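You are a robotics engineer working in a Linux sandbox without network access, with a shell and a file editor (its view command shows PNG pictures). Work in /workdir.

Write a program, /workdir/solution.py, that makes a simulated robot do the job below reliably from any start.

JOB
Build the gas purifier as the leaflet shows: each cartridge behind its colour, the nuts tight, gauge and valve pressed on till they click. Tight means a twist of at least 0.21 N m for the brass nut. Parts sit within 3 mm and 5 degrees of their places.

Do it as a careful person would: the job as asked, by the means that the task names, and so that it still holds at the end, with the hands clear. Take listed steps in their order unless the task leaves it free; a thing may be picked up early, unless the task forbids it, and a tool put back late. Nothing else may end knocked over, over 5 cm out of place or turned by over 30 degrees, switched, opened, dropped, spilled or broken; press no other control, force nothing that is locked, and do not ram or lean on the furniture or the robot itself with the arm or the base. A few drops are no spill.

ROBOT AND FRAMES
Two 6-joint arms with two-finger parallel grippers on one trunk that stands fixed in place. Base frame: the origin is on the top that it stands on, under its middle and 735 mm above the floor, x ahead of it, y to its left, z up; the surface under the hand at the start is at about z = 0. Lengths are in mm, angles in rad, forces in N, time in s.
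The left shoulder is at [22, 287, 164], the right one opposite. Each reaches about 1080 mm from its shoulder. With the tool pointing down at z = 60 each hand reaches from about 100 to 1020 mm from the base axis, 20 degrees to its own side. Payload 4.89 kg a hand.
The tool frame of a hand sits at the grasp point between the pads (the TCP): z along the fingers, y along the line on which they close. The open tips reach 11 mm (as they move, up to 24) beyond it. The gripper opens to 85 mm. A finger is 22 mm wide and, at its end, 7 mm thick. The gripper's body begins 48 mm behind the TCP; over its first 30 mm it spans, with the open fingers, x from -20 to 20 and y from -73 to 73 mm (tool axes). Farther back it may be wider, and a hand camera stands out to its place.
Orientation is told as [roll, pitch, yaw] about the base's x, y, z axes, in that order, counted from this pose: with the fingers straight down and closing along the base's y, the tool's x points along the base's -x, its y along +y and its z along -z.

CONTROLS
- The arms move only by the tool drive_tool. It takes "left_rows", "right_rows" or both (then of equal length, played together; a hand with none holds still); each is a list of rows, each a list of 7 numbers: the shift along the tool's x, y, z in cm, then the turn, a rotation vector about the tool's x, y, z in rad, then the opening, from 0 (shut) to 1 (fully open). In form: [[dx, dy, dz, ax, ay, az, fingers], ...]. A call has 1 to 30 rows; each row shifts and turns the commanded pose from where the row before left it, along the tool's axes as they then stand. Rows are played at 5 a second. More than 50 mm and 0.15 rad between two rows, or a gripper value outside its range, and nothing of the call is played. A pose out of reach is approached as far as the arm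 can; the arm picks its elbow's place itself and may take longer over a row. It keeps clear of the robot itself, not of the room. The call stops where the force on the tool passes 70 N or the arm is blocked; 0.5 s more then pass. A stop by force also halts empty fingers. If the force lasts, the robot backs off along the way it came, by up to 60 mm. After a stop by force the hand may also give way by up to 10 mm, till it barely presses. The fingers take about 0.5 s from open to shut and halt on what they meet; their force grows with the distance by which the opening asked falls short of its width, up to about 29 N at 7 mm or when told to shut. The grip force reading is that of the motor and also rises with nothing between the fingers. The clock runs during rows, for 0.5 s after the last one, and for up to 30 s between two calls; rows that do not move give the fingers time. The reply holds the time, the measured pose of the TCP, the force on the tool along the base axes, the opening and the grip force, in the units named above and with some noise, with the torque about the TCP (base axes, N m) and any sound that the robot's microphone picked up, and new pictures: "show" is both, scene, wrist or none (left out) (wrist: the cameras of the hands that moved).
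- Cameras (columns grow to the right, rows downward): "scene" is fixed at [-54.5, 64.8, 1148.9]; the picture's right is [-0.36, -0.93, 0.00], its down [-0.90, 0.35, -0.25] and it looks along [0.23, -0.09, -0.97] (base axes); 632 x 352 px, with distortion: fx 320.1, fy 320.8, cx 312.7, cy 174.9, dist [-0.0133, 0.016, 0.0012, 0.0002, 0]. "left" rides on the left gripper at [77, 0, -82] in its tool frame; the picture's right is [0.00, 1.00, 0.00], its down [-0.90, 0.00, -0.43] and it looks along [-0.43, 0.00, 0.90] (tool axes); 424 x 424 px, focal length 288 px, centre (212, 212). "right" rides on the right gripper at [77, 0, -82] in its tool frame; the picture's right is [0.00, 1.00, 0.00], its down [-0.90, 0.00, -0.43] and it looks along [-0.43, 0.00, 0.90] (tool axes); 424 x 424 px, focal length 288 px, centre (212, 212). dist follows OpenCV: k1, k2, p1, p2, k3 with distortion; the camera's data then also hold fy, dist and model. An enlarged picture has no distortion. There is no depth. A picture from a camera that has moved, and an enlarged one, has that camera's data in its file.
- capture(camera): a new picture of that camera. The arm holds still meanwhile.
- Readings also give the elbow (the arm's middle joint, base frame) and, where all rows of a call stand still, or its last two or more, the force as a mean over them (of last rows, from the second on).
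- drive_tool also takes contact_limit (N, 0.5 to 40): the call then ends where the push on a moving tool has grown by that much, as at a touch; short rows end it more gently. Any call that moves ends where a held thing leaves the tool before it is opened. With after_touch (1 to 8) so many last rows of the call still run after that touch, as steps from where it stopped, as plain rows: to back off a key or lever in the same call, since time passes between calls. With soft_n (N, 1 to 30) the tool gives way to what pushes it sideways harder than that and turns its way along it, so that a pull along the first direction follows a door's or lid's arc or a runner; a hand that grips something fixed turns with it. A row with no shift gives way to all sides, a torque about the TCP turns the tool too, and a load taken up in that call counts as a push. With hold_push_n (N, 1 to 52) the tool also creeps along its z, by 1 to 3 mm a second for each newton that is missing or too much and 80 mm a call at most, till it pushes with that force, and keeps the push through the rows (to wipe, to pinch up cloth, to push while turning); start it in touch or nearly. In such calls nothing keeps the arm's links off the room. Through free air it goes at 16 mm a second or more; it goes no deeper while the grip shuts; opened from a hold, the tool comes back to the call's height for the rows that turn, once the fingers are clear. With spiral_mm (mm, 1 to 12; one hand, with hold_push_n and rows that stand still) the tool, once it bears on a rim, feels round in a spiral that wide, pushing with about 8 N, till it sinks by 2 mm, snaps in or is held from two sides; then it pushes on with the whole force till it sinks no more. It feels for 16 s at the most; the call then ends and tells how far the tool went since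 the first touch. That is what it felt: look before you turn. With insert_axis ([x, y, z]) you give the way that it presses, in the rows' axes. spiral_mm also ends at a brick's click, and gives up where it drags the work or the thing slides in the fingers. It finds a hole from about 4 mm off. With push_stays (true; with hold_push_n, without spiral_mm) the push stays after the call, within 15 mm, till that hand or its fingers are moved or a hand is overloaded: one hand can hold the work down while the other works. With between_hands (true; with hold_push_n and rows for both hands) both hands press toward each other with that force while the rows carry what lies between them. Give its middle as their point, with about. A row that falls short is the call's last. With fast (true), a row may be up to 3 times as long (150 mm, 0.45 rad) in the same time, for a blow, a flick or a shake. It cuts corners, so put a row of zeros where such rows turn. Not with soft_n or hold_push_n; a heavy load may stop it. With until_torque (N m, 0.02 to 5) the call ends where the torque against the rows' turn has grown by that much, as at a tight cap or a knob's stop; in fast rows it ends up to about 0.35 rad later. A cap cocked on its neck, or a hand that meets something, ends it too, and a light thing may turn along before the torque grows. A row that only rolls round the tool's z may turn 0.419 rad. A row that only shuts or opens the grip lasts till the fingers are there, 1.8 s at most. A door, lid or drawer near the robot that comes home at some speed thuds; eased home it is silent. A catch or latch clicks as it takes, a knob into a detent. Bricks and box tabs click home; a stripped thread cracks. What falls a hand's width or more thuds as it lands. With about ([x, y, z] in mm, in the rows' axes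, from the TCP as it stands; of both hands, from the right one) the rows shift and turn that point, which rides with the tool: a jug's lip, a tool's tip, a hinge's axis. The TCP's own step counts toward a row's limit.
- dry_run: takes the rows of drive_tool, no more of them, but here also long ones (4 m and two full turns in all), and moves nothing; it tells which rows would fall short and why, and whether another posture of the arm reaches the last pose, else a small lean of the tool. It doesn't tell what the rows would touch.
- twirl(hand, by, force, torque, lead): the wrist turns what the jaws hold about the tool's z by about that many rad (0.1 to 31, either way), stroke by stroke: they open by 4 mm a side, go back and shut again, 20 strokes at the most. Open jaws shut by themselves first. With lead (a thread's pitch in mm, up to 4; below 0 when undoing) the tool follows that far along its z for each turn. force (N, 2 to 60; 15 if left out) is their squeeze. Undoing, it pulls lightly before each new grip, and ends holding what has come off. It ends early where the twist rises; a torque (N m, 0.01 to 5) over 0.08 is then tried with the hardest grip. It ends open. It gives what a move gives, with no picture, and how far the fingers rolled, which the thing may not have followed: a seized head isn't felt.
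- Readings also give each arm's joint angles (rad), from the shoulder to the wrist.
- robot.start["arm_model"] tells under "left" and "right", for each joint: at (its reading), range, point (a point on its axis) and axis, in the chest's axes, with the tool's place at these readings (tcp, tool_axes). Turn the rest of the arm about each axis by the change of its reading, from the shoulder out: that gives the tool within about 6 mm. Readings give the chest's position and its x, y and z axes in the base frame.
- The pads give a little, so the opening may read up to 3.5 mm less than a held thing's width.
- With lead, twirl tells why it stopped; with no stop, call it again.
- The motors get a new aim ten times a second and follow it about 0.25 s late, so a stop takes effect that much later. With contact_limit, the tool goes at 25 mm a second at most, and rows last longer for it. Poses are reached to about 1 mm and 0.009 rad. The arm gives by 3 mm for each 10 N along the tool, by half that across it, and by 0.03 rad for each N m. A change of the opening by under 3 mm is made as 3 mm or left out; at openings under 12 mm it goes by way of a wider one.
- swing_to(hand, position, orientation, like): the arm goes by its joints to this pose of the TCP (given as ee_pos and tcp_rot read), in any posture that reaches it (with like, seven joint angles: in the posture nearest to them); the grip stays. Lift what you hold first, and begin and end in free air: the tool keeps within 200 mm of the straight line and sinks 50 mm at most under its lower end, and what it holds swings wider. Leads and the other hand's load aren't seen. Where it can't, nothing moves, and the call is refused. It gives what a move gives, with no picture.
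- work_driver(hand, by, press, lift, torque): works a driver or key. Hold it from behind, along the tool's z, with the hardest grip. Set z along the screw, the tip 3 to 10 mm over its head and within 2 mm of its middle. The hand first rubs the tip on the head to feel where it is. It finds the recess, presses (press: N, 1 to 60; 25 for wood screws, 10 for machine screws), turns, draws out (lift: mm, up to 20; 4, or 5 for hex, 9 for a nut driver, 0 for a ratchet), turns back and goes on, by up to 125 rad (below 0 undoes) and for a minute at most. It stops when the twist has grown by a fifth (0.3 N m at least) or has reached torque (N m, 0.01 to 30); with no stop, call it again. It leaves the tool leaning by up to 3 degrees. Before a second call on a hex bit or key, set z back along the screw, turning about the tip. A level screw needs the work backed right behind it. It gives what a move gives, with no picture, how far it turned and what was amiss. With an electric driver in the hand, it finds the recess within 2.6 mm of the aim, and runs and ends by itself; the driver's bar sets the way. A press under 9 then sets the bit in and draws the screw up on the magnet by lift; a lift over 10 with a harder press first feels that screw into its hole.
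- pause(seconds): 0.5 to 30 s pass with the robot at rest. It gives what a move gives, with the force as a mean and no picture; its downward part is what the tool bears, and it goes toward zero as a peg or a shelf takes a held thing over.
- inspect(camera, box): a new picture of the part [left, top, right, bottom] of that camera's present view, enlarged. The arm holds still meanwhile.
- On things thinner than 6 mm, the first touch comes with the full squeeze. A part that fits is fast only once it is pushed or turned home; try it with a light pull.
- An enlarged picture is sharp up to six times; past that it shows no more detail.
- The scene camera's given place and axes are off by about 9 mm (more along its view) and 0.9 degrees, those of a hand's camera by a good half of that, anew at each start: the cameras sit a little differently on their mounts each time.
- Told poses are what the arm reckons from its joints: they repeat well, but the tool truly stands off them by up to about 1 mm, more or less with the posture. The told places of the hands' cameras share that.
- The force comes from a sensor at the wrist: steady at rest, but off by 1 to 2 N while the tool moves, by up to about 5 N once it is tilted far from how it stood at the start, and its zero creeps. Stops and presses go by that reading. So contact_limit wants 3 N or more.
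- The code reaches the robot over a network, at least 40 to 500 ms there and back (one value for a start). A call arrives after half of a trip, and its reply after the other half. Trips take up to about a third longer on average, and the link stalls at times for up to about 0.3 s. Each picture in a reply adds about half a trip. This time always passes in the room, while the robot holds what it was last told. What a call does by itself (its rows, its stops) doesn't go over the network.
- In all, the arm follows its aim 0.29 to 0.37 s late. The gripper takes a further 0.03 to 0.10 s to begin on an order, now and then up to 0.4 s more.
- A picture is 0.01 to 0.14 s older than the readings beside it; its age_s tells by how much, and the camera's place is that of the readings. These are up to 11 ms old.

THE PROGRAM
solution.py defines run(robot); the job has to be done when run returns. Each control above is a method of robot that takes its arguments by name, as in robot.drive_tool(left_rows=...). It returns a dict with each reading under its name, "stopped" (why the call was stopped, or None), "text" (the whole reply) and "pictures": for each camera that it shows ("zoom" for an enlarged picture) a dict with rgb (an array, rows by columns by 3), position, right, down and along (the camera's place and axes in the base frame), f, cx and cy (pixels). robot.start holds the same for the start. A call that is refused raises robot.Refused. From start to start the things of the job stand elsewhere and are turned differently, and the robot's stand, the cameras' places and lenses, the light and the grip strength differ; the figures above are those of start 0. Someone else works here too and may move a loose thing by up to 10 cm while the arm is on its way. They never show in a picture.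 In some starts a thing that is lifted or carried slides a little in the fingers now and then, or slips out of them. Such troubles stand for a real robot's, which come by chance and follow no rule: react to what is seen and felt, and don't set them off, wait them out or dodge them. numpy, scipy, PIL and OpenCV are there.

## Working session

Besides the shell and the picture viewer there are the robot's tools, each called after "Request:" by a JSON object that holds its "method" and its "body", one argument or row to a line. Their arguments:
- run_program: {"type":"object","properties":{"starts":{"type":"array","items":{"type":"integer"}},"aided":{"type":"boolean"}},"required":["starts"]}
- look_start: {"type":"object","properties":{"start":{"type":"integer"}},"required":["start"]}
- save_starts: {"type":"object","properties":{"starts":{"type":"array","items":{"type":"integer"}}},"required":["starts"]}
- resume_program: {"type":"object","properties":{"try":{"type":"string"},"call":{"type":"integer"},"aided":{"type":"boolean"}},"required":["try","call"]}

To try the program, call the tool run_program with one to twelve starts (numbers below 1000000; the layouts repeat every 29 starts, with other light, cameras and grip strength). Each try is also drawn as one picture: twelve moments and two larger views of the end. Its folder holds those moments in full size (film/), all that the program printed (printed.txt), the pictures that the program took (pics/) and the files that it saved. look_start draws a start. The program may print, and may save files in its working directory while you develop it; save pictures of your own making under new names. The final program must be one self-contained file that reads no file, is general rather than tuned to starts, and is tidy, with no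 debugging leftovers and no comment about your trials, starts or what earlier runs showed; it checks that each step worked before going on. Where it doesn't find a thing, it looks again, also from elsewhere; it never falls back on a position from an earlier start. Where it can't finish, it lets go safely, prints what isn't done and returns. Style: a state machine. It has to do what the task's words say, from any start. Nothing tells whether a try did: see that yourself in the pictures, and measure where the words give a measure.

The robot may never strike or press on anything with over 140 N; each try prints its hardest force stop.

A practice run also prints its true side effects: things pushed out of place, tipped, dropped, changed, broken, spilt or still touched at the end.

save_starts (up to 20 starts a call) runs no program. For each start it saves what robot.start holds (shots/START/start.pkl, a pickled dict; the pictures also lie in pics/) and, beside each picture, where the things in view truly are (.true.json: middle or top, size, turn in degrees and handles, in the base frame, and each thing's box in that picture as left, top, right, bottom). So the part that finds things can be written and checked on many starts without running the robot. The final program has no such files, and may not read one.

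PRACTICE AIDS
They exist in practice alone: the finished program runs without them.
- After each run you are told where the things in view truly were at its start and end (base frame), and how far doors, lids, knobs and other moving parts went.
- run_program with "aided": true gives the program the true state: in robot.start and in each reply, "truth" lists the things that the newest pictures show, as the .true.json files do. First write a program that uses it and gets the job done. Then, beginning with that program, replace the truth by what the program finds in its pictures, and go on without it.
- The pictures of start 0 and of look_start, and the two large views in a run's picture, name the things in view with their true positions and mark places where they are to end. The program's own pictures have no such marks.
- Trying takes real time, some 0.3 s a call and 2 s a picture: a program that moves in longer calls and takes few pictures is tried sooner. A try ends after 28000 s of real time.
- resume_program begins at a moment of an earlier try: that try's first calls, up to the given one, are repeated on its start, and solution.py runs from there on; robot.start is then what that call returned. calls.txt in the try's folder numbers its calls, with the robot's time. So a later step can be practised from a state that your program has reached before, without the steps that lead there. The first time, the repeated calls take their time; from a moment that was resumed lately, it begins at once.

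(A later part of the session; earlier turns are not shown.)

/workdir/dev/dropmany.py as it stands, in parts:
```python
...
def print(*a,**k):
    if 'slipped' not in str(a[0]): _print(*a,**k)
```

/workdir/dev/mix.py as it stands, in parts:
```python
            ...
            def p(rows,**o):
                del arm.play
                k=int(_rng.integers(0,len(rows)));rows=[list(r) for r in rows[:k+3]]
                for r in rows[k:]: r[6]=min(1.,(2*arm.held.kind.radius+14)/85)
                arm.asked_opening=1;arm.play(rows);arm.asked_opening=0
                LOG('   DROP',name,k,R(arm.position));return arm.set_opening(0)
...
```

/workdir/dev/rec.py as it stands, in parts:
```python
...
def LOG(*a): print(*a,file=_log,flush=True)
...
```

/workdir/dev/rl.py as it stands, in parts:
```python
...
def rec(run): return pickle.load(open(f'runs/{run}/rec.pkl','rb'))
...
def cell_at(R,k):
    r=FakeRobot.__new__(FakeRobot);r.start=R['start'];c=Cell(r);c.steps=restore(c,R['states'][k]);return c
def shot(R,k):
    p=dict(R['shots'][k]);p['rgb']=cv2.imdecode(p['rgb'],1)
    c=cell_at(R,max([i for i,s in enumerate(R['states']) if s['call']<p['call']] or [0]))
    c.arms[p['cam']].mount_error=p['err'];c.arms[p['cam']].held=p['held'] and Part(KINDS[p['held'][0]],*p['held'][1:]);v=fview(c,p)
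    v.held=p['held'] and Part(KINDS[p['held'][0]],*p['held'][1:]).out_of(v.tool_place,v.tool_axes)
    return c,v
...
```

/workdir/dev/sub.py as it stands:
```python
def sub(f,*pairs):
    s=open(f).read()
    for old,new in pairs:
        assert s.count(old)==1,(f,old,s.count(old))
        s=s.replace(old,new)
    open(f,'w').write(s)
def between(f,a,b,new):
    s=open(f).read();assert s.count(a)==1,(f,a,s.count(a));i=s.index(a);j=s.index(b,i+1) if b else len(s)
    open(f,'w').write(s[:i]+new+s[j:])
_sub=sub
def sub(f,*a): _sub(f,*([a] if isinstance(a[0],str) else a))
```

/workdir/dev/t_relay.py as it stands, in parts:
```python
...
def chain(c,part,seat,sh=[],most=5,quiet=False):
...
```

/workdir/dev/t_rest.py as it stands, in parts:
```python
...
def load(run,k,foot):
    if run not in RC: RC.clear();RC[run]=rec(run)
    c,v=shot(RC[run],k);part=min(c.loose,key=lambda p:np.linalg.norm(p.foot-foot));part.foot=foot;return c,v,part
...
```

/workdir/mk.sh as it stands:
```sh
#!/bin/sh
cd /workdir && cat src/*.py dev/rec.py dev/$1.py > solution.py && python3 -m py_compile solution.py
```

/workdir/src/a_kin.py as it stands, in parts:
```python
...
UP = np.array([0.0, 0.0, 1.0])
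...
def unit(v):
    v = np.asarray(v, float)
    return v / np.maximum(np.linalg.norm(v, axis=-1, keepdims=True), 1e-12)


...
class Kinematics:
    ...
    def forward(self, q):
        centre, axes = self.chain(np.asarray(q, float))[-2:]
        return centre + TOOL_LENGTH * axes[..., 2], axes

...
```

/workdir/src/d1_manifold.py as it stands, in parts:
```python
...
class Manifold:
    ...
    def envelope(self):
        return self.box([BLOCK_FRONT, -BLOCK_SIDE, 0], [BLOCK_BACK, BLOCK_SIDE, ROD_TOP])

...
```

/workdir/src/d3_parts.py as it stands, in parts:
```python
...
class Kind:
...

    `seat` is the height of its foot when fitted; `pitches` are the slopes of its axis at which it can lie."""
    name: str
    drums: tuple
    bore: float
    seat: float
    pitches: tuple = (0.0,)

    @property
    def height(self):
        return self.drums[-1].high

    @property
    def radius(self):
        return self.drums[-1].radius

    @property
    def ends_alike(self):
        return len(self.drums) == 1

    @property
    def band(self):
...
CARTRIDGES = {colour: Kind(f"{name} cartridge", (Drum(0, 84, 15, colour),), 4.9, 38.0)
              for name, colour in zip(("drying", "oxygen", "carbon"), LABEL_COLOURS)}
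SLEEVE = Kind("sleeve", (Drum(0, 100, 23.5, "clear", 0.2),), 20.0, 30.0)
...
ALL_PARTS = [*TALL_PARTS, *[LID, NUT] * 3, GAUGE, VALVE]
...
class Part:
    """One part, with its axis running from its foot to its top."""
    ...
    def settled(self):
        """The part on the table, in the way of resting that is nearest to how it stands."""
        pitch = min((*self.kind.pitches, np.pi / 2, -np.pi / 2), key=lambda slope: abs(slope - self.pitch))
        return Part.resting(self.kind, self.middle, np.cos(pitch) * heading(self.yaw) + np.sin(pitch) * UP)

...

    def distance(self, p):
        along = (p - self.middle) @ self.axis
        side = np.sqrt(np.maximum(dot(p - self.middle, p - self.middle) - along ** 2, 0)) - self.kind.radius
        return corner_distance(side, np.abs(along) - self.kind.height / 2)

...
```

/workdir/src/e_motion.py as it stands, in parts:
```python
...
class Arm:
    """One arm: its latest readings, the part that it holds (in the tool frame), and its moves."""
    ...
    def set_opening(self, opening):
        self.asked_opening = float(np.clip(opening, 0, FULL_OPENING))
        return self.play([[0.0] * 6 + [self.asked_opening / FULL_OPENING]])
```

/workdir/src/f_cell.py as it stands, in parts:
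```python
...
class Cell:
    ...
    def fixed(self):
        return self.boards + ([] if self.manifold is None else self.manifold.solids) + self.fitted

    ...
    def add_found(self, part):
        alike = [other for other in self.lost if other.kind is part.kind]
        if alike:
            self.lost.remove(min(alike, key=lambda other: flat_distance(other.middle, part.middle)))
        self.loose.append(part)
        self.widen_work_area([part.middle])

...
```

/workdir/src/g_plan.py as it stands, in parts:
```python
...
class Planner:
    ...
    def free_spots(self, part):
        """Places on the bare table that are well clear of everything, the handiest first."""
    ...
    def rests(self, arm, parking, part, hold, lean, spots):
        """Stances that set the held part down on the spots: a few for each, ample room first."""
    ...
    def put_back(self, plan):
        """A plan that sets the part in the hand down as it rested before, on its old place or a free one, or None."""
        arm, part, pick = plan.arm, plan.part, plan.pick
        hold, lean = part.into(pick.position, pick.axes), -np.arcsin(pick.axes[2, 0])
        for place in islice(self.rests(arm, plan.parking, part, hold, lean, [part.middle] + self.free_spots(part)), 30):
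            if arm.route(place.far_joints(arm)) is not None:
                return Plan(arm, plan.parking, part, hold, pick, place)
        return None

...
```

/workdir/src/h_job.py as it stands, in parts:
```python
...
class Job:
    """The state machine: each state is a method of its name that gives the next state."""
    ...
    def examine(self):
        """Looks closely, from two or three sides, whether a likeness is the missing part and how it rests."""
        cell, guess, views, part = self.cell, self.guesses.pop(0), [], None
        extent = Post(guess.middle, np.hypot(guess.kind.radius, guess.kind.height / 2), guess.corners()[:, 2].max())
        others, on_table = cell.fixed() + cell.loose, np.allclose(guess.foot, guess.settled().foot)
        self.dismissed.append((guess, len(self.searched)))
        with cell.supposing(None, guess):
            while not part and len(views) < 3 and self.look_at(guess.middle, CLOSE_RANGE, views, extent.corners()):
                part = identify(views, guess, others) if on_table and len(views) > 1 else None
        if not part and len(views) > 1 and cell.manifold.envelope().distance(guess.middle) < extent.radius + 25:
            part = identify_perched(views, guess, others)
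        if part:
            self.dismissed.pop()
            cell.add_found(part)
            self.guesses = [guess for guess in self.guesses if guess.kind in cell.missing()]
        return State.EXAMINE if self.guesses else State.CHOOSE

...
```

```bash
cd /workdir && python3 - <<'E'
exec(open('dev/sub.py').read())
sub('src/d3_parts.py','''    def distance(self, p):
        along = (p - self.middle) @ self.axis''','''    @property
    def on_table(self):
        return np.linalg.norm(self.foot - self.settled().foot) < 3

    def distance(self, p):
        along = (p - self.middle) @ self.axis''')
sub('src/h_job.py',('''        others, on_table = cell.fixed() + cell.loose, np.allclose(guess.foot, guess.settled().foot)
''','''        others = cell.fixed() + cell.loose
'''),('if on_table and len(views) > 1','if guess.on_table and len(views) > 1'))
sub('src/g_plan.py','''        for place in islice(self.rests(arm, plan.parking, part, hold, lean, [part.middle] + self.free_spots(part)), 30):
''','''        spots = ([part.middle] if part.on_table else []) + self.free_spots(part)
        for place in islice(self.rests(arm, plan.parking, part, hold, lean, spots), 30):
''')
E
cat dev/t_relay.py | head -40; cat dev/off.py
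```

```text
"""python dev/t_relay.py RUN STATE x y : plans on until the part near (x,y) can be fitted"""
exec(open('dev/rl.py').read())
def chain(c,part,seat,sh=[],most=5,quiet=False):
    out=[]
    for n in range(most):
        t=time.time()
        for th in (0,1):
            P=Planner(c,sh,th);keep=c.loose
            pairs=[(part,seat)];p=best_of(P.fits(part,seat))
            if p is None or p.pick.room<AMPLE_ROOM:
                m=P.relay(part,seat)
                if m and (p is None or m.room>p.room+4): p=m
            p=p or best_of(P.clearings(pairs))
            if th==0 or (p and (plan is None or p.room>plan.room)): plan=p
            if plan and plan.room>=FAIR_ROOM: break
        if plan is None: return out+[f'NONE {time.time()-t:.0f}s'],False
        if plan.seat: return out+[f'fit r{plan.room:.0f} {time.time()-t:.0f}s'],True
        new=plan.outcome.settled();c.loose=[q for q in c.loose if q is not plan.part]+[new]
        out.append(f"{'' if plan.part is part else 'CLEAR '}{plan.arm.name[0]} r{plan.room:.0f} {new.middle[:2].round().tolist()} z{new.axis[2]:.1f} {time.time()-t:.0f}s")
        if plan.part is part: part=new
        setq(c,plan.arm.name,plan.place.far_joints(plan.arm));setq(c,OTHER[plan.arm.name],plan.parking)
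    return out+['LOOP'],False
if sys.argv[0].endswith('t_relay.py'):
    R=rec(sys.argv[1]);c=cell_at(R,int(sys.argv[2]))
    part=min(c.loose,key=lambda p:flat_distance(p.foot,[float(sys.argv[3]),float(sys.argv[4])]))
    seat=next(s for st in c.steps for s in st if s.kind is part.kind);print(part.kind.name,chain(c,part,seat))
import pickle,json,sys,glob,time,os
sys.path.insert(0,'dev')
from mont import mont
for f in sorted(glob.glob('src/*.py')): exec(compile(open(f).read(),f,'exec'))
class FakeRobot:
    Refused=KeyError
    def __init__(s,n=0): s.start=pickle.load(open(f'shots/{n}/start.pkl','rb'))
def fcell(n=0):
    c=Cell(FakeRobot(n));c.floor=0;return c
def fview(c,p):
    c.readings=p['read'];arm=c.arms[p['cam']]
    v=View(p,arm,c.robot_balls(arm));v.tag=p['tag'];v.pic=p;return v
def setq(c,h,q,opening=85):
    a=c.arms[h];p,ax=a.kinematics.forward(np.array(q,float));r=dict(c.readings)
    r[h+'_joint angles']=[q[0],q[1],0,*q[2:]];r[h+'_ee_pos']=p;r[h+'_tcp_rot']=Rotation.from_matrix(ax@DOWN).as_euler('xyz');r[h+'_opening']=opening;c.readings=r
def draw(view,pts,col=(0,0,255),im=None,k=2):
    if im is None:
        im=cv2.resize(np.clip(view.rgb[:,:,::-1]*np.where(view.open,1,.6)[...,None]+np.where(view.open,0,1)[...,None]*np.array([0,40,0]),0,255).astype(np.uint8),None,fx=k,fy=k,interpolation=cv2.INTER_CUBIC)
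    for u in view.project(pts):
        if np.abs(u).max()<5000: cv2.circle(im,tuple(np.round(((u+.5)*k-.5)*8).astype(int)),7,col,-1,cv2.LINE_AA,3)
    return im
```

```bash
cd /workdir && cat > dev/t_blk2.py <<'E'
exec(open('dev/t_relay.py').read().split("if sys.argv[0]")[0])
for run,pt,ax,kind in(('037_start212',(306,49,39),(-.04,-.94,.34),SLEEVE),('037_start214',(275,-14,80),(0,0,1),SLEEVE),('037_start216',(244,-78,45),(-.8,-.6,0),CARTRIDGES['black'])):
    R=rec(run);ks=[k for k,p in enumerate(R['shots']) if p['tag']=='search' and any('centre' in t and np.linalg.norm(np.array(t['centre'])-pt)<3 for t in p['truth'] or [])]
    c,_=shot(R,ks[1]);c=cell_at(R,max(i for i,s in enumerate(R['states']) if s['call']<R['shots'][ks[1]]['call']))
    ax=unit(np.array(ax,float));p=Part(kind,np.array(pt,float)-ax*kind.height/2,ax);c.add_found(p)
    seat=next(s for st in c.steps for s in st if s.kind is kind and not s.done)
    print(run,chain(c,p,seat))
E
python3 dev/t_blk2.py
```

```text
037_start212 (['r r39 [160.0, 80.0] z1.0 3s', 'fit r33 0s'], True)
037_start214 (['fit r10 14s'], True)
037_start216 (['CLEAR r r33 [120.0, -140.0] z1.0 7s', 'r r2 [420.0, -60.0] z0.0 13s', 'r r20 [420.0, -60.0] z1.0 4s', 'fit r37 0s'], True)
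```

```bash
cd /workdir && ls shots | tr '\n' ' '; ls shots/23 shots/23/pics; python3 -c "
import json,glob
for f in sorted(glob.glob('shots/23/pics/*.true.json'))[:3]:
    T=json.load(open(f));T=T if isinstance(T,list) else T.get('things',T)
    print(f);[print('  ',{k:v for k,v in t.items() if k!='box'}) for t in T]
" | head -70; ls runs | tail -50 | tr '\n' ' '
```

```text
0 1 10 1000 11 12 123456 13 14 15 16 17 18 19 2 20 21 22 23 24 25 26 27 28 29 3 30 4 5 52 56 6 7 8 81 9 shots/23:
pics
start.pkl

shots/23/pics:
000_left.json
000_left.png
000_left.true.json
000_right.json
000_right.png
000_right.true.json
000_scene.json
000_scene.png
000_scene.true.json
shots/23/pics/000_left.true.json
   {'name': 'drying cartridge', 'centre': [220.0, 6.0, 42.0], 'size': [30.0, 30.0, 84.0], 'yaw': 22.0, 'tilt': 0, 'foot_top_z': [0.0, 84.0]}
   {'name': 'column lid', 'centre': [578.0, 412.0, 11.0], 'size': [50.0, 50.0, 21.0], 'yaw': 152.0, 'tilt': 0, 'foot_top_z': [0.0, 21.0]}
   {'name': 'oxygen cartridge', 'centre': [250.0, -179.0, 42.0], 'size': [30.0, 30.0, 84.0], 'yaw': -82.0, 'tilt': 0, 'foot_top_z': [0.0, 84.0]}
   {'name': 'column sleeve', 'centre': [534.0, 13.0, 50.0], 'size': [47.0, 47.0, 100.0], 'yaw': 102.0, 'tilt': 0, 'foot_top_z': [0.0, 100.0]}
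   {'name': 'column lid', 'centre': [582.0, 581.0, 11.0], 'size': [50.0, 50.0, 21.0], 'yaw': 39.0, 'tilt': 0, 'foot_top_z': [0.0, 21.0]}
   {'name': 'carbon cartridge', 'centre': [292.0, 17.0, 42.0], 'size': [30.0, 30.0, 84.0], 'yaw': 77.0, 'tilt': 0, 'foot_top_z': [0.0, 84.0]}
   {'name': 'column sleeve', 'centre': [388.0, -104.0, 50.0], 'size': [47.0, 47.0, 100.0], 'yaw': 82.0, 'tilt': 0, 'foot_top_z': [0.0, 100.0]}
   {'name': 'column lid', 'centre': [908.0, 406.0, 11.0], 'size': [50.0, 50.0, 21.0], 'yaw': 32.0, 'tilt': 0, 'foot_top_z': [0.0, 21.0]}
   {'name': 'brass nut', 'centre': [663.0, 201.0, 9.0], 'size': [28.0, 28.0, 17.0], 'yaw': 82.0, 'tilt': 0, 'foot_top_z': [0.0, 17.0]}
   {'name': 'brass nut', 'centre': [751.0, 197.0, 9.0], 'size': [28.0, 28.0, 17.0], 'yaw': -170.0, 'tilt': 0, 'foot_top_z': [0.0, 17.0]}
   {'name': 'brass nut', 'centre': [847.0, 314.0, 9.0], 'size': [28.0, 28.0, 17.0], 'yaw': 28.0, 'tilt': 0, 'foot_top_z': [0.0, 17.0]}
   {'name': 'pressure gauge', 'centre': [625.0, 355.0, 18.0], 'size': [40.0, 40.0, 36.0], 'yaw': 44.0, 'tilt': 0, 'foot_top_z': [0.0, 36.0]}
   {'name': 'relief valve', 'centre': [695.0, 450.0, 14.0], 'size': [28.0, 28.0, 40.0], 'yaw': 80.0, 'tilt': 84, 'foot_top_z': [-3.0, 30.0]}
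   {'name': 'purifier leaflet', 'centre': [279.0, 334.0, 133.0], 'size': [420.0, 193.0, 265.0], 'yaw': 53.0, 'tilt': 0, 'foot_top_z': [0.0, 265.0]}
shots/23/pics/000_right.true.json
   {'name': 'drying cartridge', 'centre': [220.0, 6.0, 42.0], 'size': [30.0, 30.0, 84.0], 'yaw': 22.0, 'tilt': 0, 'foot_top_z': [0.0, 84.0]}
   {'name': 'column lid', 'centre': [578.0, 412.0, 11.0], 'size': [50.0, 50.0, 21.0], 'yaw': 152.0, 'tilt': 0, 'foot_top_z': [0.0, 21.0]}
   {'name': 'oxygen cartridge', 'centre': [250.0, -179.0, 42.0], 'size': [30.0, 30.0, 84.0], 'yaw': -82.0, 'tilt': 0, 'foot_top_z': [0.0, 84.0]}
   {'name': 'column sleeve', 'centre': [534.0, 13.0, 50.0], 'size': [47.0, 47.0, 100.0], 'yaw': 102.0, 'tilt': 0, 'foot_top_z': [0.0, 100.0]}
   {'name': 'column lid', 'centre': [582.0, 581.0, 11.0], 'size': [50.0, 50.0, 21.0], 'yaw': 39.0, 'tilt': 0, 'foot_top_z': [0.0, 21.0]}
   {'name': 'carbon cartridge', 'centre': [292.0, 17.0, 42.0], 'size': [30.0, 30.0, 84.0], 'yaw': 77.0, 'tilt': 0, 'foot_top_z': [0.0, 84.0]}
   {'name': 'column sleeve', 'centre': [388.0, -104.0, 50.0], 'size': [47.0, 47.0, 100.0], 'yaw': 82.0, 'tilt': 0, 'foot_top_z': [0.0, 100.0]}
   {'name': 'column lid', 'centre': [908.0, 406.0, 11.0], 'size': [50.0, 50.0, 21.0], 'yaw': 32.0, 'tilt': 0, 'foot_top_z': [0.0, 21.0]}
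   {'name': 'brass nut', 'centre': [663.0, 201.0, 9.0], 'size': [28.0, 28.0, 17.0], 'yaw': 82.0, 'tilt': 0, 'foot_top_z': [0.0, 17.0]}
   {'name': 'brass nut', 'centre': [751.0, 197.0, 9.0], 'size': [28.0, 28.0, 17.0], 'yaw': -170.0, 'tilt': 0, 'foot_top_z': [0.0, 17.0]}
   {'name': 'brass nut', 'centre': [847.0, 314.0, 9.0], 'size': [28.0, 28.0, 17.0], 'yaw': 28.0, 'tilt': 0, 'foot_top_z': [0.0, 17.0]}
   {'name': 'pressure gauge', 'centre': [625.0, 355.0, 18.0], 'size': [40.0, 40.0, 36.0], 'yaw': 44.0, 'tilt': 0, 'foot_top_z': [0.0, 36.0]}
   {'name': 'relief valve', 'centre': [695.0, 450.0, 14.0], 'size': [28.0, 28.0, 40.0], 'yaw': 80.0, 'tilt': 84, 'foot_top_z': [-3.0, 30.0]}
   {'name': 'purifier leaflet', 'centre': [279.0, 334.0, 133.0], 'size': [420.0, 193.0, 265.0], 'yaw': 53.0, 'tilt': 0, 'foot_top_z': [0.0, 265.0]}
shots/23/pics/000_scene.true.json
   {'name': 'drying cartridge', 'centre': [220.0, 6.0, 42.0], 'size': [30.0, 30.0, 84.0], 'yaw': 22.0, 'tilt': 0, 'foot_top_z': [0.0, 84.0]}
   {'name': 'column lid', 'centre': [578.0, 412.0, 11.0], 'size': [50.0, 50.0, 21.0], 'yaw': 152.0, 'tilt': 0, 'foot_top_z': [0.0, 21.0]}
   {'name': 'oxygen cartridge', 'centre': [250.0, -179.0, 42.0], 'size': [30.0, 30.0, 84.0], 'yaw': -82.0, 'tilt': 0, 'foot_top_z': [0.0, 84.0]}
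   {'name': 'column sleeve', 'centre': [534.0, 13.0, 50.0], 'size': [47.0, 47.0, 100.0], 'yaw': 102.0, 'tilt': 0, 'foot_top_z': [0.0, 100.0]}
   {'name': 'column lid', 'centre': [582.0, 581.0, 11.0], 'size': [50.0, 50.0, 21.0], 'yaw': 39.0, 'tilt': 0, 'foot_top_z': [0.0, 21.0]}
   {'name': 'carbon cartridge', 'centre': [292.0, 17.0, 42.0], 'size': [30.0, 30.0, 84.0], 'yaw': 77.0, 'tilt': 0, 'foot_top_z': [0.0, 84.0]}
   {'name': 'column sleeve', 'centre': [388.0, -104.0, 50.0], 'size': [47.0, 47.0, 100.0], 'yaw': 82.0, 'tilt': 0, 'foot_top_z': [0.0, 100.0]}
   {'name': 'column lid', 'centre': [908.0, 406.0, 11.0], 'size': [50.0, 50.0, 21.0], 'yaw': 32.0, 'tilt': 0, 'foot_top_z': [0.0, 21.0]}
   {'name': 'brass nut', 'centre': [663.0, 201.0, 9.0], 'size': [28.0, 28.0, 17.0], 'yaw': 82.0, 'tilt': 0, 'foot_top_z': [0.0, 17.0]}
   {'name': 'brass nut', 'centre': [751.0, 197.0, 9.0], 'size': [28.0, 28.0, 17.0], 'yaw': -170.0, 'tilt': 0, 'foot_top_z': [0.0, 17.0]}
   {'name': 'brass nut', 'centre': [847.0, 314.0, 9.0], 'size': [28.0, 28.0, 17.0], 'yaw': 28.0, 'tilt': 0, 'foot_top_z': [0.0, 17.0]}
   {'name': 'pressure gauge', 'centre': [625.0, 355.0, 18.0], 'size': [40.0, 40.0, 36.0], 'yaw': 44.0, 'tilt': 0, 'foot_top_z': [0.0, 36.0]}
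   {'name': 'relief valve', 'centre': [695.0, 450.0, 14.0], 'size': [28.0, 28.0, 40.0], 'yaw': 80.0, 'tilt': 84, 'foot_top_z': [-3.0, 30.0]}
   {'name': 'purifier leaflet', 'centre': [279.0, 334.0, 133.0], 'size': [420.0, 193.0, 265.0], 'yaw': 53.0, 'tilt': 0, 'foot_top_z': [0.0, 265.0]}
028_start6 029_start11 030_start11 030_start16 030_start17 030_start18 030_start25 030_start26 030_start28 030_start6 031_start0 031_start1 031_start19 031_start20 031_start21 031_start27 031_start3 031_start4 031_start7 031_start9 032_start0 032_start1 032_start12 032_start14 032_start21 032_start5 033_start23 034_start200 034_start201 034_start202 034_start203 034_start204 034_start205 034_start206 034_start207 034_start208 034_start209 035_start23 036_start0 037_start204 037_start210 037_start211 037_start212 037_start213 037_start214 037_start215 037_start216 037_start217 037_start218 038_start23 
```

```bash
cd /workdir && cat > dev/dropblk.py <<'E'
# dev only: lets go of some parts over the block, to exercise the recovery
_rng=np.random.default_rng();DROPS={'n':0,'seen':set()}
DROP_P={'cartridge':.25,'sleeve':.25,'lid':.3,'nut':.3,'gauge':.5,'valve':.5}
_follow=Arm.follow
def _df(arm,legs):
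    if TAG[0]=='carry' and arm.held and arm.asked_opening==0 and DROPS['n']<3:
        name=arm.held.kind.name.split()[-1];Q=np.vstack(legs);pos=arm.kinematics.forward(Q)[0]
        ks=np.flatnonzero(arm.cell.manifold.envelope().distance(pos*[1,1,0]+20*UP)<15)
        if len(ks) and name not in DROPS['seen'] and _rng.random()<DROP_P[name]:
            DROPS['seen'].add(name);DROPS['n']+=1
            k=int(_rng.choice(ks[flat_distance_all(pos[ks],pos[-1])>8] if (flat_distance_all(pos[ks],pos[-1])>8).any() else ks))
            cut=[];n=k+1
            for leg in legs:
                if n>0: cut.append(leg[:n]);n-=len(leg)
            _follow(arm,cut);arm.set_opening(2*arm.held.kind.radius+14)
            LOG('   DROP',name,k,R(arm.position));return arm.set_opening(0)
    return _follow(arm,legs)
def flat_distance_all(a,b): return np.linalg.norm((a-b)[:,:2],axis=1)
Arm.follow=_df
_search=Job.search
def _ds(j):
    r=_search(j);T=TRUTH.get('last') or []
    LOG('      truth',[(t['name'].split()[-1],t['centre'],t.get('tilt')) for t in T if 'centre' in t and any(k.name.split()[-1] in t['name'] for k in ALL_PARTS) and not any(np.linalg.norm(p.middle-t['centre'])<6 for p in j.cell.fitted+j.cell.loose[:-1])])
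    return r
Job.search=_ds
E
./mk.sh dropblk; grep -n "labels" runs/037_start215/log.txt; sed -n 1,6p runs/037_start215/log.txt | cut -c1-400
```

```text
3:39 t56 calibrate TROUBLE the colour labels cannot be read
0 t0 s0 survey>CHOOSE cpu43 views 18 man [302.99, -69.45, -0.0] boards [([489.0, -70.0], 0.12)] lid[288.5, -500.4, 0.0] nut[180.7, -372.0, 0.0] nut[299.3, -412.7, 0.0] nut[216.7, -253.9, 0.0] carbon[296.0, 189.5, 0.0] lid[407.1, -68.0, 0.0] lid[75.6, -116.0, 0.0] sleeve[98.7, 134.0, 0.0] valve[378.3, -338.3, 0.0] oxygen[248.5, 312.0, 0.0] drying[120.0, 208.5, 0.0] sleeve[184.0, -24.8, 0.0] sleeve[
39 t56 s18 choose>CALIBRATE cpu0 
39 t56 calibrate TROUBLE the colour labels cannot be read
80 t175 s37 recover>CHOOSE cpu0 
80 t175 s37 choose>CALIBRATE cpu0 
80 t175 s37 calibrate>CHOOSE cpu6 [[303.916, -69.914, -0.001, -0.695], [303.541, -69.582, 0.001, -1.014]] ['drying cartridge', 'oxygen cartridge', 'carbon cartridge']
```

Request:
{"method": "run_program", "body": {
  "starts": [219,220,221,222,223,224,225,227],
  "aided": true
}}

```text
start 219: the program ran to its end; ended at 723 s after 312 calls; force stops 0; side effects: gp sleeve1 on the floor; picture: runs/039_start219/film.png
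truly, at the start (base frame, mm): drying cartridge middle [298.0, 344.0, 42.0], turned -91.0 degrees; column sleeve middle [318.0, 425.0, 50.0], turned 119.0 degrees; column lid middle [137.0, 21.0, 11.0], turned 119.0 degrees; oxygen cartridge middle [219.0, 299.0, 42.0], turned 134.0 degrees; column sleeve middle [140.0, 188.0, 50.0], turned 118.0 degrees; column lid middle [416.0, -87.0, 11.0], turned -160.0 degrees; carbon cartridge middle [338.0, 194.0, 42.0], turned 132.0 degrees; column sleeve middle [425.0, 273.0, 50.0], turned -94.0 degrees; column lid middle [387.0, -286.0, 11.0], turned 53.0 degrees; brass nut middle [178.0, -120.0, 9.0], turned -112.0 degrees; brass nut middle [111.0, -217.0, 9.0], turned -109.0 degrees; brass nut middle [286.0, -340.0, 9.0], turned -114.0 degrees; pressure gauge middle [289.0, -257.0, 18.0], turned -71.0 degrees; relief valve middle [405.0, -191.0, 20.0], turned -83.0 degrees; purifier leaflet middle [589.0, -75.0, 133.0], turned -91.0 degrees; strontium ball middle [580.0, 725.0, 27.0], turned -180.0 degrees
truly, at the end (base frame, mm): drying cartridge middle [304.0, 109.0, 80.0], turned -106.0 degrees; column sleeve middle [304.0, 31.0, 80.0], turned -151.0 degrees; column lid middle [137.0, 21.0, 11.0], turned 119.0 degrees; oxygen cartridge middle [304.0, 30.0, 80.0], turned 104.0 degrees; column lid middle [416.0, -87.0, 11.0], turned -160.0 degrees; carbon cartridge middle [304.0, -50.0, 80.0], turned 137.0 degrees; column sleeve middle [305.0, 110.0, 80.0], turned -95.0 degrees; column lid middle [387.0, -286.0, 11.0], turned 53.0 degrees; brass nut middle [178.0, -120.0, 9.0], turned -112.0 degrees; brass nut middle [111.0, -217.0, 9.0], turned -109.0 degrees; brass nut middle [286.0, -340.0, 9.0], turned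 -114.0 degrees; pressure gauge middle [289.0, -257.0, 18.0], turned -71.0 degrees; relief valve middle [405.0, -191.0, 20.0], turned -83.0 degrees
truly, parts that move: brown sample box right lid wing turns from 90 (shut) to 0 (open) degrees: 0 at the start, 0 to 0 on the way, 0 at the end; brown sample box lid turns from 90 (shut) to 0 (open) degrees: 0 at the start, 0 to 0 on the way, 0 at the end; brown sample box lid flap turns from 90 (shut) to 0 (open) degrees: 0 at the start, 0 to 0 on the way, 0 at the end
carry: the sleeve slipped out of the fingers
Not done: sleeve, lid, lid, lid, brass nut, brass nut, brass nut, relief valve, gauge.

start 220: the program ran to its end; ended at 766 s after 384 calls; force stops 0; side effects: none; picture: runs/039_start220/film.png
truly, at the start (base frame, mm): drying cartridge middle [222.0, 203.0, 42.0], turned -79.0 degrees; column sleeve middle [423.0, 135.0, 50.0], turned -102.0 degrees; column lid middle [336.0, -477.0, 11.0], turned -139.0 degrees; oxygen cartridge middle [196.0, 291.0, 42.0], turned -58.0 degrees; column sleeve middle [313.0, 464.0, 50.0], turned -79.0 degrees; column lid middle [129.0, -216.0, 11.0], turned -113.0 degrees; carbon cartridge middle [235.0, 131.0, 42.0], turned -158.0 degrees; column sleeve middle [404.0, -80.0, 50.0], turned -110.0 degrees; column lid middle [118.0, -299.0, 11.0], turned -29.0 degrees; brass nut middle [168.0, -117.0, 9.0], turned -126.0 degrees; brass nut middle [282.0, -296.0, 9.0], turned -157.0 degrees; brass nut middle [240.0, -361.0, 9.0], turned 60.0 degrees; pressure gauge middle [348.0, -236.0, 18.0], turned -94.0 degrees; relief valve middle [274.0, -224.0, 20.0], turned -85.0 degrees; purifier leaflet middle [588.0, -111.0, 133.0], turned -87.0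 degrees
truly, at the end (base frame, mm): drying cartridge middle [303.0, 60.0, 80.0], turned -34.0 degrees; column sleeve middle [304.0, -20.0, 80.0], turned -86.0 degrees; column lid middle [304.0, 60.0, 134.0], turned -48.0 degrees; oxygen cartridge middle [304.0, -21.0, 80.0], turned -58.0 degrees; column sleeve middle [305.0, -101.0, 80.0], turned 40.0 degrees; column lid middle [276.0, -62.0, 41.0], turned 23.0 degrees; carbon cartridge middle [304.0, -100.0, 80.0], turned 175.0 degrees; column sleeve middle [304.0, 60.0, 80.0], turned -111.0 degrees; column lid middle [304.0, -20.0, 134.0], turned -59.0 degrees; brass nut middle [168.0, -117.0, 9.0], turned -126.0 degrees; brass nut middle [282.0, -296.0, 9.0], turned -157.0 degrees; brass nut middle [240.0, -361.0, 9.0], turned 60.0 degrees; pressure gauge middle [348.0, -236.0, 18.0], turned -94.0 degrees; relief valve middle [274.0, -224.0, 20.0], turned -85.0 degrees
carry: the oxygen cartridge slipped out of the fingers
grasp: the hand met something on its way to the oxygen cartridge
carry: the lid slipped out of the fingers
Not done: lid, brass nut, brass nut, brass nut, relief valve, gauge.

start 221: the program ran to its end; ended at 1884 s after 768 calls; force stops 0; side effects: gp oxygen was dropped, not set down; gp sleeve2 was dropped, not set down; gp nut2 was dropped, not set down; picture: runs/039_start221/film.png
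truly, at the start (base frame, mm): drying cartridge middle [225.0, 262.0, 42.0], turned -52.0 degrees; column sleeve middle [175.0, -76.0, 50.0], turned -137.0 degrees; column lid middle [365.0, -241.0, 11.0], turned 39.0 degrees; oxygen cartridge middle [285.0, 355.0, 42.0], turned 175.0 degrees; column sleeve middle [83.0, -65.0, 50.0], turned 159.0 degrees; column lid middle [231.0, -407.0, 11.0], turned -114.0 degrees; carbon cartridge middle [307.0, 124.0, 42.0], turned 18.0 degrees; column sleeve middle [436.0, 156.0, 50.0], turned 114.0 degrees; column lid middle [158.0, -314.0, 11.0], turned -23.0 degrees; brass nut middle [177.0, -192.0, 9.0], turned -62.0 degrees; brass nut middle [126.0, -210.0, 9.0], turned -96.0 degrees; brass nut middle [309.0, -432.0, 9.0], turned -74.0 degrees; pressure gauge middle [287.0, -315.0, 18.0], turned -91.0 degrees; relief valve middle [415.0, -393.0, 14.0], turned -45.0 degrees; purifier leaflet middle [555.0, -119.0, 133.0], turned -87.0 degrees
truly, at the end (base frame, mm): 
carry: the oxygen cartridge slipped out of the fingers
carry: the sleeve slipped out of the fingers
carry: the brass nut slipped out of the fingers
The purifier is built.

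start 222: the program ran to its end; ended at 3207 s after 1005 calls; force stops 0; side effects: gp gauge on the floor; picture: runs/039_start222/film.png
truly, at the start (base frame, mm): drying cartridge middle [183.0, 132.0, 42.0], turned -57.0 degrees; column sleeve middle [180.0, -129.0, 50.0], turned 22.0 degrees; column lid middle [272.0, -277.0, 11.0], turned 87.0 degrees; oxygen cartridge middle [355.0, 208.0, 42.0], turned 23.0 degrees; column sleeve middle [177.0, 201.0, 50.0], turned -156.0 degrees; column lid middle [216.0, -448.0, 11.0], turned -153.0 degrees; carbon cartridge middle [301.0, 183.0, 42.0], turned -71.0 degrees; column sleeve middle [430.0, -35.0, 50.0], turned 77.0 degrees; column lid middle [444.0, -526.0, 11.0], turned -57.0 degrees; brass nut middle [172.0, -211.0, 9.0], turned -70.0 degrees; brass nut middle [146.0, -290.0, 9.0], turned -93.0 degrees; pressure gauge middle [382.0, -301.0, 18.0], turned -67.0 degrees; relief valve middle [408.0, -364.0, 20.0], turned -117.0 degrees; purifier leaflet middle [598.0, 7.0, 133.0], turned -88.0 degrees
truly, at the end (base frame, mm): drying cartridge middle [304.0, 9.0, 80.0], turned -87.0 degrees; column sleeve middle [304.0, 9.0, 80.0], turned 23.0 degrees; column lid middle [304.0, -69.0, 133.0], turned 87.0 degrees; oxygen cartridge middle [305.0, -70.0, 80.0], turned 8.0 degrees; column sleeve middle [304.0, -70.0, 80.0], turned -156.0 degrees; column lid middle [304.0, -150.0, 133.0], turned -79.0 degrees; carbon cartridge middle [303.0, -150.0, 80.0], turned 154.0 degrees; column sleeve middle [304.0, -150.0, 80.0], turned 92.0 degrees; column lid middle [304.0, 10.0, 133.0], turned -13.0 degrees; brass nut middle [304.0, 10.0, 152.0], turned -106.0 degrees; brass nut middle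 [304.0, -70.0, 152.0], turned -54.0 degrees; brass nut middle [304.0, -150.0, 152.0], turned 144.0 degrees; relief valve middle [240.0, -110.0, 55.0], turned 56.0 degrees
truly, parts that move: brown sample box right lid wing turns from 90 (shut) to 0 (open) degrees: 0 at the start, 0 to 0 on the way, 0 at the end; brown sample box lid flap turns from 90 (shut) to 0 (open) degrees: 0 at the start, 0 to 0 on the way, 0 at the end; brown sample box lid turns from 90 (shut) to 0 (open) degrees: 0 at the start, 0 to 0 on the way, 0 at the end
carry: the lid slipped out of the fingers
carry: the gauge slipped out of the fingers
carry: the relief valve slipped out of the fingers
Not done: gauge.

start 223: the program ran to its end; ended at 1866 s after 784 calls; force stops 0; side effects: none; picture: runs/039_start223/film.png
truly, at the start (base frame, mm): drying cartridge middle [313.0, 270.0, 42.0], turned -60.0 degrees; column sleeve middle [403.0, 3.0, 50.0], turned -81.0 degrees; column lid middle [110.0, -22.0, 11.0], turned -161.0 degrees; oxygen cartridge middle [365.0, 465.0, 42.0], turned 162.0 degrees; column sleeve middle [372.0, 90.0, 50.0], turned 173.0 degrees; column lid middle [110.0, -228.0, 11.0], turned -39.0 degrees; carbon cartridge middle [133.0, 194.0, 42.0], turned -155.0 degrees; column sleeve middle [167.0, 284.0, 50.0], turned 151.0 degrees; column lid middle [381.0, -104.0, 11.0], turned 64.0 degrees; brass nut middle [292.0, -171.0, 9.0], turned -112.0 degrees; brass nut middle [249.0, -256.0, 9.0], turned -100.0 degrees; brass nut middle [199.0, -211.0, 9.0], turned -67.0 degrees; pressure gauge middle [314.0, -260.0, 18.0], turned -71.0 degrees; relief valve middle [445.0, -171.0, 14.0], turned 92.0 degrees; purifier leaflet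 middle [568.0, 87.0, 133.0], turned -96.0 degrees
truly, at the end (base frame, mm): drying cartridge middle [303.0, 111.0, 80.0], turned 12.0 degrees; column sleeve middle [304.0, 111.0, 80.0], turned -82.0 degrees; column lid middle [304.0, -50.0, 133.0], turned 78.0 degrees; oxygen cartridge middle [304.0, 31.0, 80.0], turned -79.0 degrees; column sleeve middle [304.0, -51.0, 80.0], turned -112.0 degrees; column lid middle [304.0, 29.0, 133.0], turned -47.0 degrees; carbon cartridge middle [303.0, -50.0, 80.0], turned 175.0 degrees; column sleeve middle [303.0, 30.0, 80.0], turned 92.0 degrees; column lid middle [304.0, 110.0, 133.0], turned -42.0 degrees; brass nut middle [304.0, -50.0, 152.0], turned 15.0 degrees; brass nut middle [304.0, 110.0, 152.0], turned -73.0 degrees; brass nut middle [304.0, 30.0, 152.0], turned -72.0 degrees; pressure gauge middle [240.0, 70.0, 53.0], turned -86.0 degrees; relief valve middle [240.0, -10.0, 55.0], turned 135.0 degrees
carry: the sleeve slipped out of the fingers
carry: the lid slipped out of the fingers
carry: the brass nut slipped out of the fingers
The purifier is built.

start 224: the program ran to its end; ended at 1476 s after 606 calls; force stops 0; side effects: gp lid0 on the floor; picture: runs/039_start224/film.png
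truly, at the start (base frame, mm): drying cartridge middle [304.0, 373.0, 42.0], turned -94.0 degrees; column sleeve middle [422.0, 249.0, 50.0], turned 162.0 degrees; column lid middle [147.0, -256.0, 11.0], turned 165.0 degrees; oxygen cartridge middle [297.0, 597.0, 42.0], turned -112.0 degrees; column sleeve middle [164.0, 234.0, 50.0], turned 15.0 degrees; column lid middle [147.0, 106.0, 11.0], turned -86.0 degrees; carbon cartridge middle [213.0, 352.0, 42.0], turned -106.0 degrees; column sleeve middle [374.0, 449.0, 50.0], turned 150.0 degrees; column lid middle [357.0, -320.0, 11.0], turned -48.0 degrees; brass nut middle [161.0, -24.0, 9.0], turned -115.0 degrees; brass nut middle [339.0, -77.0, 9.0], turned 5.0 degrees; brass nut middle [202.0, -106.0, 9.0], turned -52.0 degrees; pressure gauge middle [293.0, -141.0, 18.0], turned -78.0 degrees; relief valve middle [405.0, -63.0, 20.0], turned -117.0 degrees; purifier leaflet middle [585.0, 157.0, 133.0], turned -86.0 degrees
truly, at the end (base frame, mm): drying cartridge middle [303.0, 210.0, 80.0], turned -50.0 degrees; column sleeve middle [304.0, 210.0, 80.0], turned 162.0 degrees; oxygen cartridge middle [303.0, 130.0, 80.0], turned -22.0 degrees; column sleeve middle [303.0, 130.0, 80.0], turned 1.0 degrees; column lid middle [304.0, 210.0, 134.0], turned -41.0 degrees; carbon cartridge middle [304.0, 49.0, 80.0], turned -11.0 degrees; column sleeve middle [305.0, 50.0, 80.0], turned -52.0 degrees; column lid middle [304.0, 130.0, 134.0], turned 27.0 degrees; brass nut middle [161.0, -24.0, 9.0], turned -115.0 degrees; brass nut middle [339.0, -77.0, 9.0], turned 5.0 degrees; brass nut middle [202.0, -106.0, 9.0], turned -52.0 degrees; pressure gauge middle [293.0, -141.0, 18.0], turned -78.0 degrees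; relief valve middle [405.0, -63.0, 20.0], turned -117.0 degrees
truly, parts that move: brown sample box lid flap turns from 90 (shut) to 0 (open) degrees: 0 at the start, 0 to 0 on the way, 0 at the end; brown sample box right lid wing turns from 90 (shut) to 0 (open) degrees: 0 at the start, 0 to 0 on the way, 0 at the end
carry: the carbon cartridge slipped out of the fingers
carry: the sleeve slipped out of the fingers
carry: the lid slipped out of the fingers
Not done: lid, brass nut, brass nut, brass nut, relief valve, gauge.

start 225: the program ran to its end; ended at 2530 s after 860 calls; force stops 0; side effects: gp nut1 on the floor; gp carbon was dropped, not set down; gp nut1 was dropped, not set down; gp sleeve2 was dropped, not set down; picture: runs/039_start225/film.png
truly, at the start (base frame, mm): drying cartridge middle [169.0, 2.0, 42.0], turned 75.0 degrees; column sleeve middle [402.0, 87.0, 50.0], turned 150.0 degrees; column lid middle [382.0, 4.0, 11.0], turned 72.0 degrees; oxygen cartridge middle [189.0, 165.0, 42.0], turned -118.0 degrees; column sleeve middle [62.0, 106.0, 50.0], turned -57.0 degrees; column lid middle [395.0, -278.0, 11.0], turned -79.0 degrees; carbon cartridge middle [328.0, 101.0, 42.0], turned -102.0 degrees; column sleeve middle [443.0, 348.0, 50.0], turned -33.0 degrees; column lid middle [70.0, -195.0, 11.0], turned -87.0 degrees; brass nut middle [243.0, -310.0, 9.0], turned -117.0 degrees; brass nut middle [201.0, -460.0, 9.0], turned 108.0 degrees; pressure gauge middle [306.0, -380.0, 18.0], turned -128.0 degrees; relief valve middle [435.0, -395.0, 14.0], turned -130.0 degrees; purifier leaflet middle [580.0, -113.0, 133.0], turned -96.0 degrees; pellet case middle [620.0, -520.0, 9.0], turned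 -8.0 degrees; brown sample box lid flap middle [704.0, -570.0, 2.0], turned to 0.0 degrees (shut 90.0, open 0.0)
truly, at the end (base frame, mm): drying cartridge middle [303.0, -39.0, 80.0], turned 59.0 degrees; column sleeve middle [304.0, -121.0, 80.0], turned 44.0 degrees; column lid middle [305.0, -120.0, 133.0], turned -47.0 degrees; oxygen cartridge middle [304.0, -120.0, 80.0], turned -148.0 degrees; column sleeve middle [303.0, -40.0, 80.0], turned -117.0 degrees; column lid middle [304.0, -201.0, 134.0], turned -34.0 degrees; carbon cartridge middle [303.0, -200.0, 80.0], turned -6.0 degrees; column sleeve middle [305.0, -200.0, 80.0], turned -83.0 degrees; column lid middle [304.0, -40.0, 133.0], turned -147.0 degrees; brass nut middle [304.0, -120.0, 152.0], turned -170.0 degrees; brass nut middle [-254.0, -30.0, -726.0], turned -84.0 degrees; brass nut middle [304.0, -40.0, 152.0], turned 114.0 degrees; pressure gauge middle [306.0, -380.0, 18.0], turned -128.0 degrees; relief valve middle [435.0, -395.0, 14.0], turned -130.0 degrees
truly, parts that move: brown sample box lid flap turns from 90 (shut) to 0 (open) degrees: 0 at the start, 0 to 0 on the way, 0 at the end; brown sample box right lid wing turns from 90 (shut) to 0 (open) degrees: 0 at the start, 0 to 0 on the way, 0 at the end
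carry: the carbon cartridge slipped out of the fingers
carry: the sleeve slipped out of the fingers
carry: the brass nut slipped out of the fingers
Not done: brass nut, relief valve, gauge.

start 227: the program ran to its end; ended at 2547 s after 1001 calls; force stops 0; side effects: none; picture: runs/039_start227/film.png
truly, at the start (base frame, mm): drying cartridge middle [179.0, 80.0, 42.0], turned -75.0 degrees; column sleeve middle [312.0, 190.0, 50.0], turned 31.0 degrees; column lid middle [355.0, -458.0, 11.0], turned -3.0 degrees; column sleeve middle [357.0, 1.0, 50.0], turned 102.0 degrees; column lid middle [328.0, -223.0, 11.0], turned 77.0 degrees; carbon cartridge middle [82.0, -179.0, 42.0], turned -103.0 degrees; column sleeve middle [245.0, -2.0, 50.0], turned -146.0 degrees; column lid middle [368.0, -328.0, 11.0], turned -84.0 degrees; brass nut middle [291.0, -395.0, 9.0], turned -121.0 degrees; brass nut middle [215.0, -424.0, 9.0], turned -99.0 degrees; brass nut middle [164.0, -522.0, 9.0], turned -79.0 degrees; pressure gauge middle [453.0, -387.0, 18.0], turned -91.0 degrees; relief valve middle [363.0, -528.0, 20.0], turned -111.0 degrees; purifier leaflet middle [531.0, -115.0, 133.0], turned -86.0 degrees
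truly, at the end (base frame, mm): drying cartridge middle [253.0, -140.0, 80.0], turned -121.0 degrees; column sleeve middle [254.0, -139.0, 80.0], turned 61.0 degrees; column lid middle [254.0, -219.0, 133.0], turned 12.0 degrees; oxygen cartridge middle [253.0, -221.0, 80.0], turned 55.0 degrees; column sleeve middle [254.0, -300.0, 80.0], turned 113.0 degrees; column lid middle [254.0, -301.0, 133.0], turned 145.0 degrees; carbon cartridge middle [254.0, -300.0, 80.0], turned -164.0 degrees; column sleeve middle [254.0, -220.0, 80.0], turned -146.0 degrees; column lid middle [254.0, -140.0, 133.0], turned -84.0 degrees; brass nut middle [254.0, -300.0, 152.0], turned 38.0 degrees; brass nut middle [254.0, -220.0, 152.0], turned -125.0 degrees; brass nut middle [254.0, -140.0, 152.0], turned -26.0 degrees; pressure gauge middle [190.0, -180.0, 53.0], turned -128.0 degrees; relief valve middle [190.0, -260.0, 55.0], turned 70.0 degrees
truly, parts that move: brown sample box lid flap turns from 90 (shut) to 0 (open) degrees: 0 at the start, 0 to 0 on the way, 0 at the end
carry: the oxygen cartridge slipped out of the fingers
carry: the lid slipped out of the fingers
carry: the brass nut slipped out of the fingers
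tighten: the nut does not come tight
thread: the nut does not catch the thread
The purifier is built.
```

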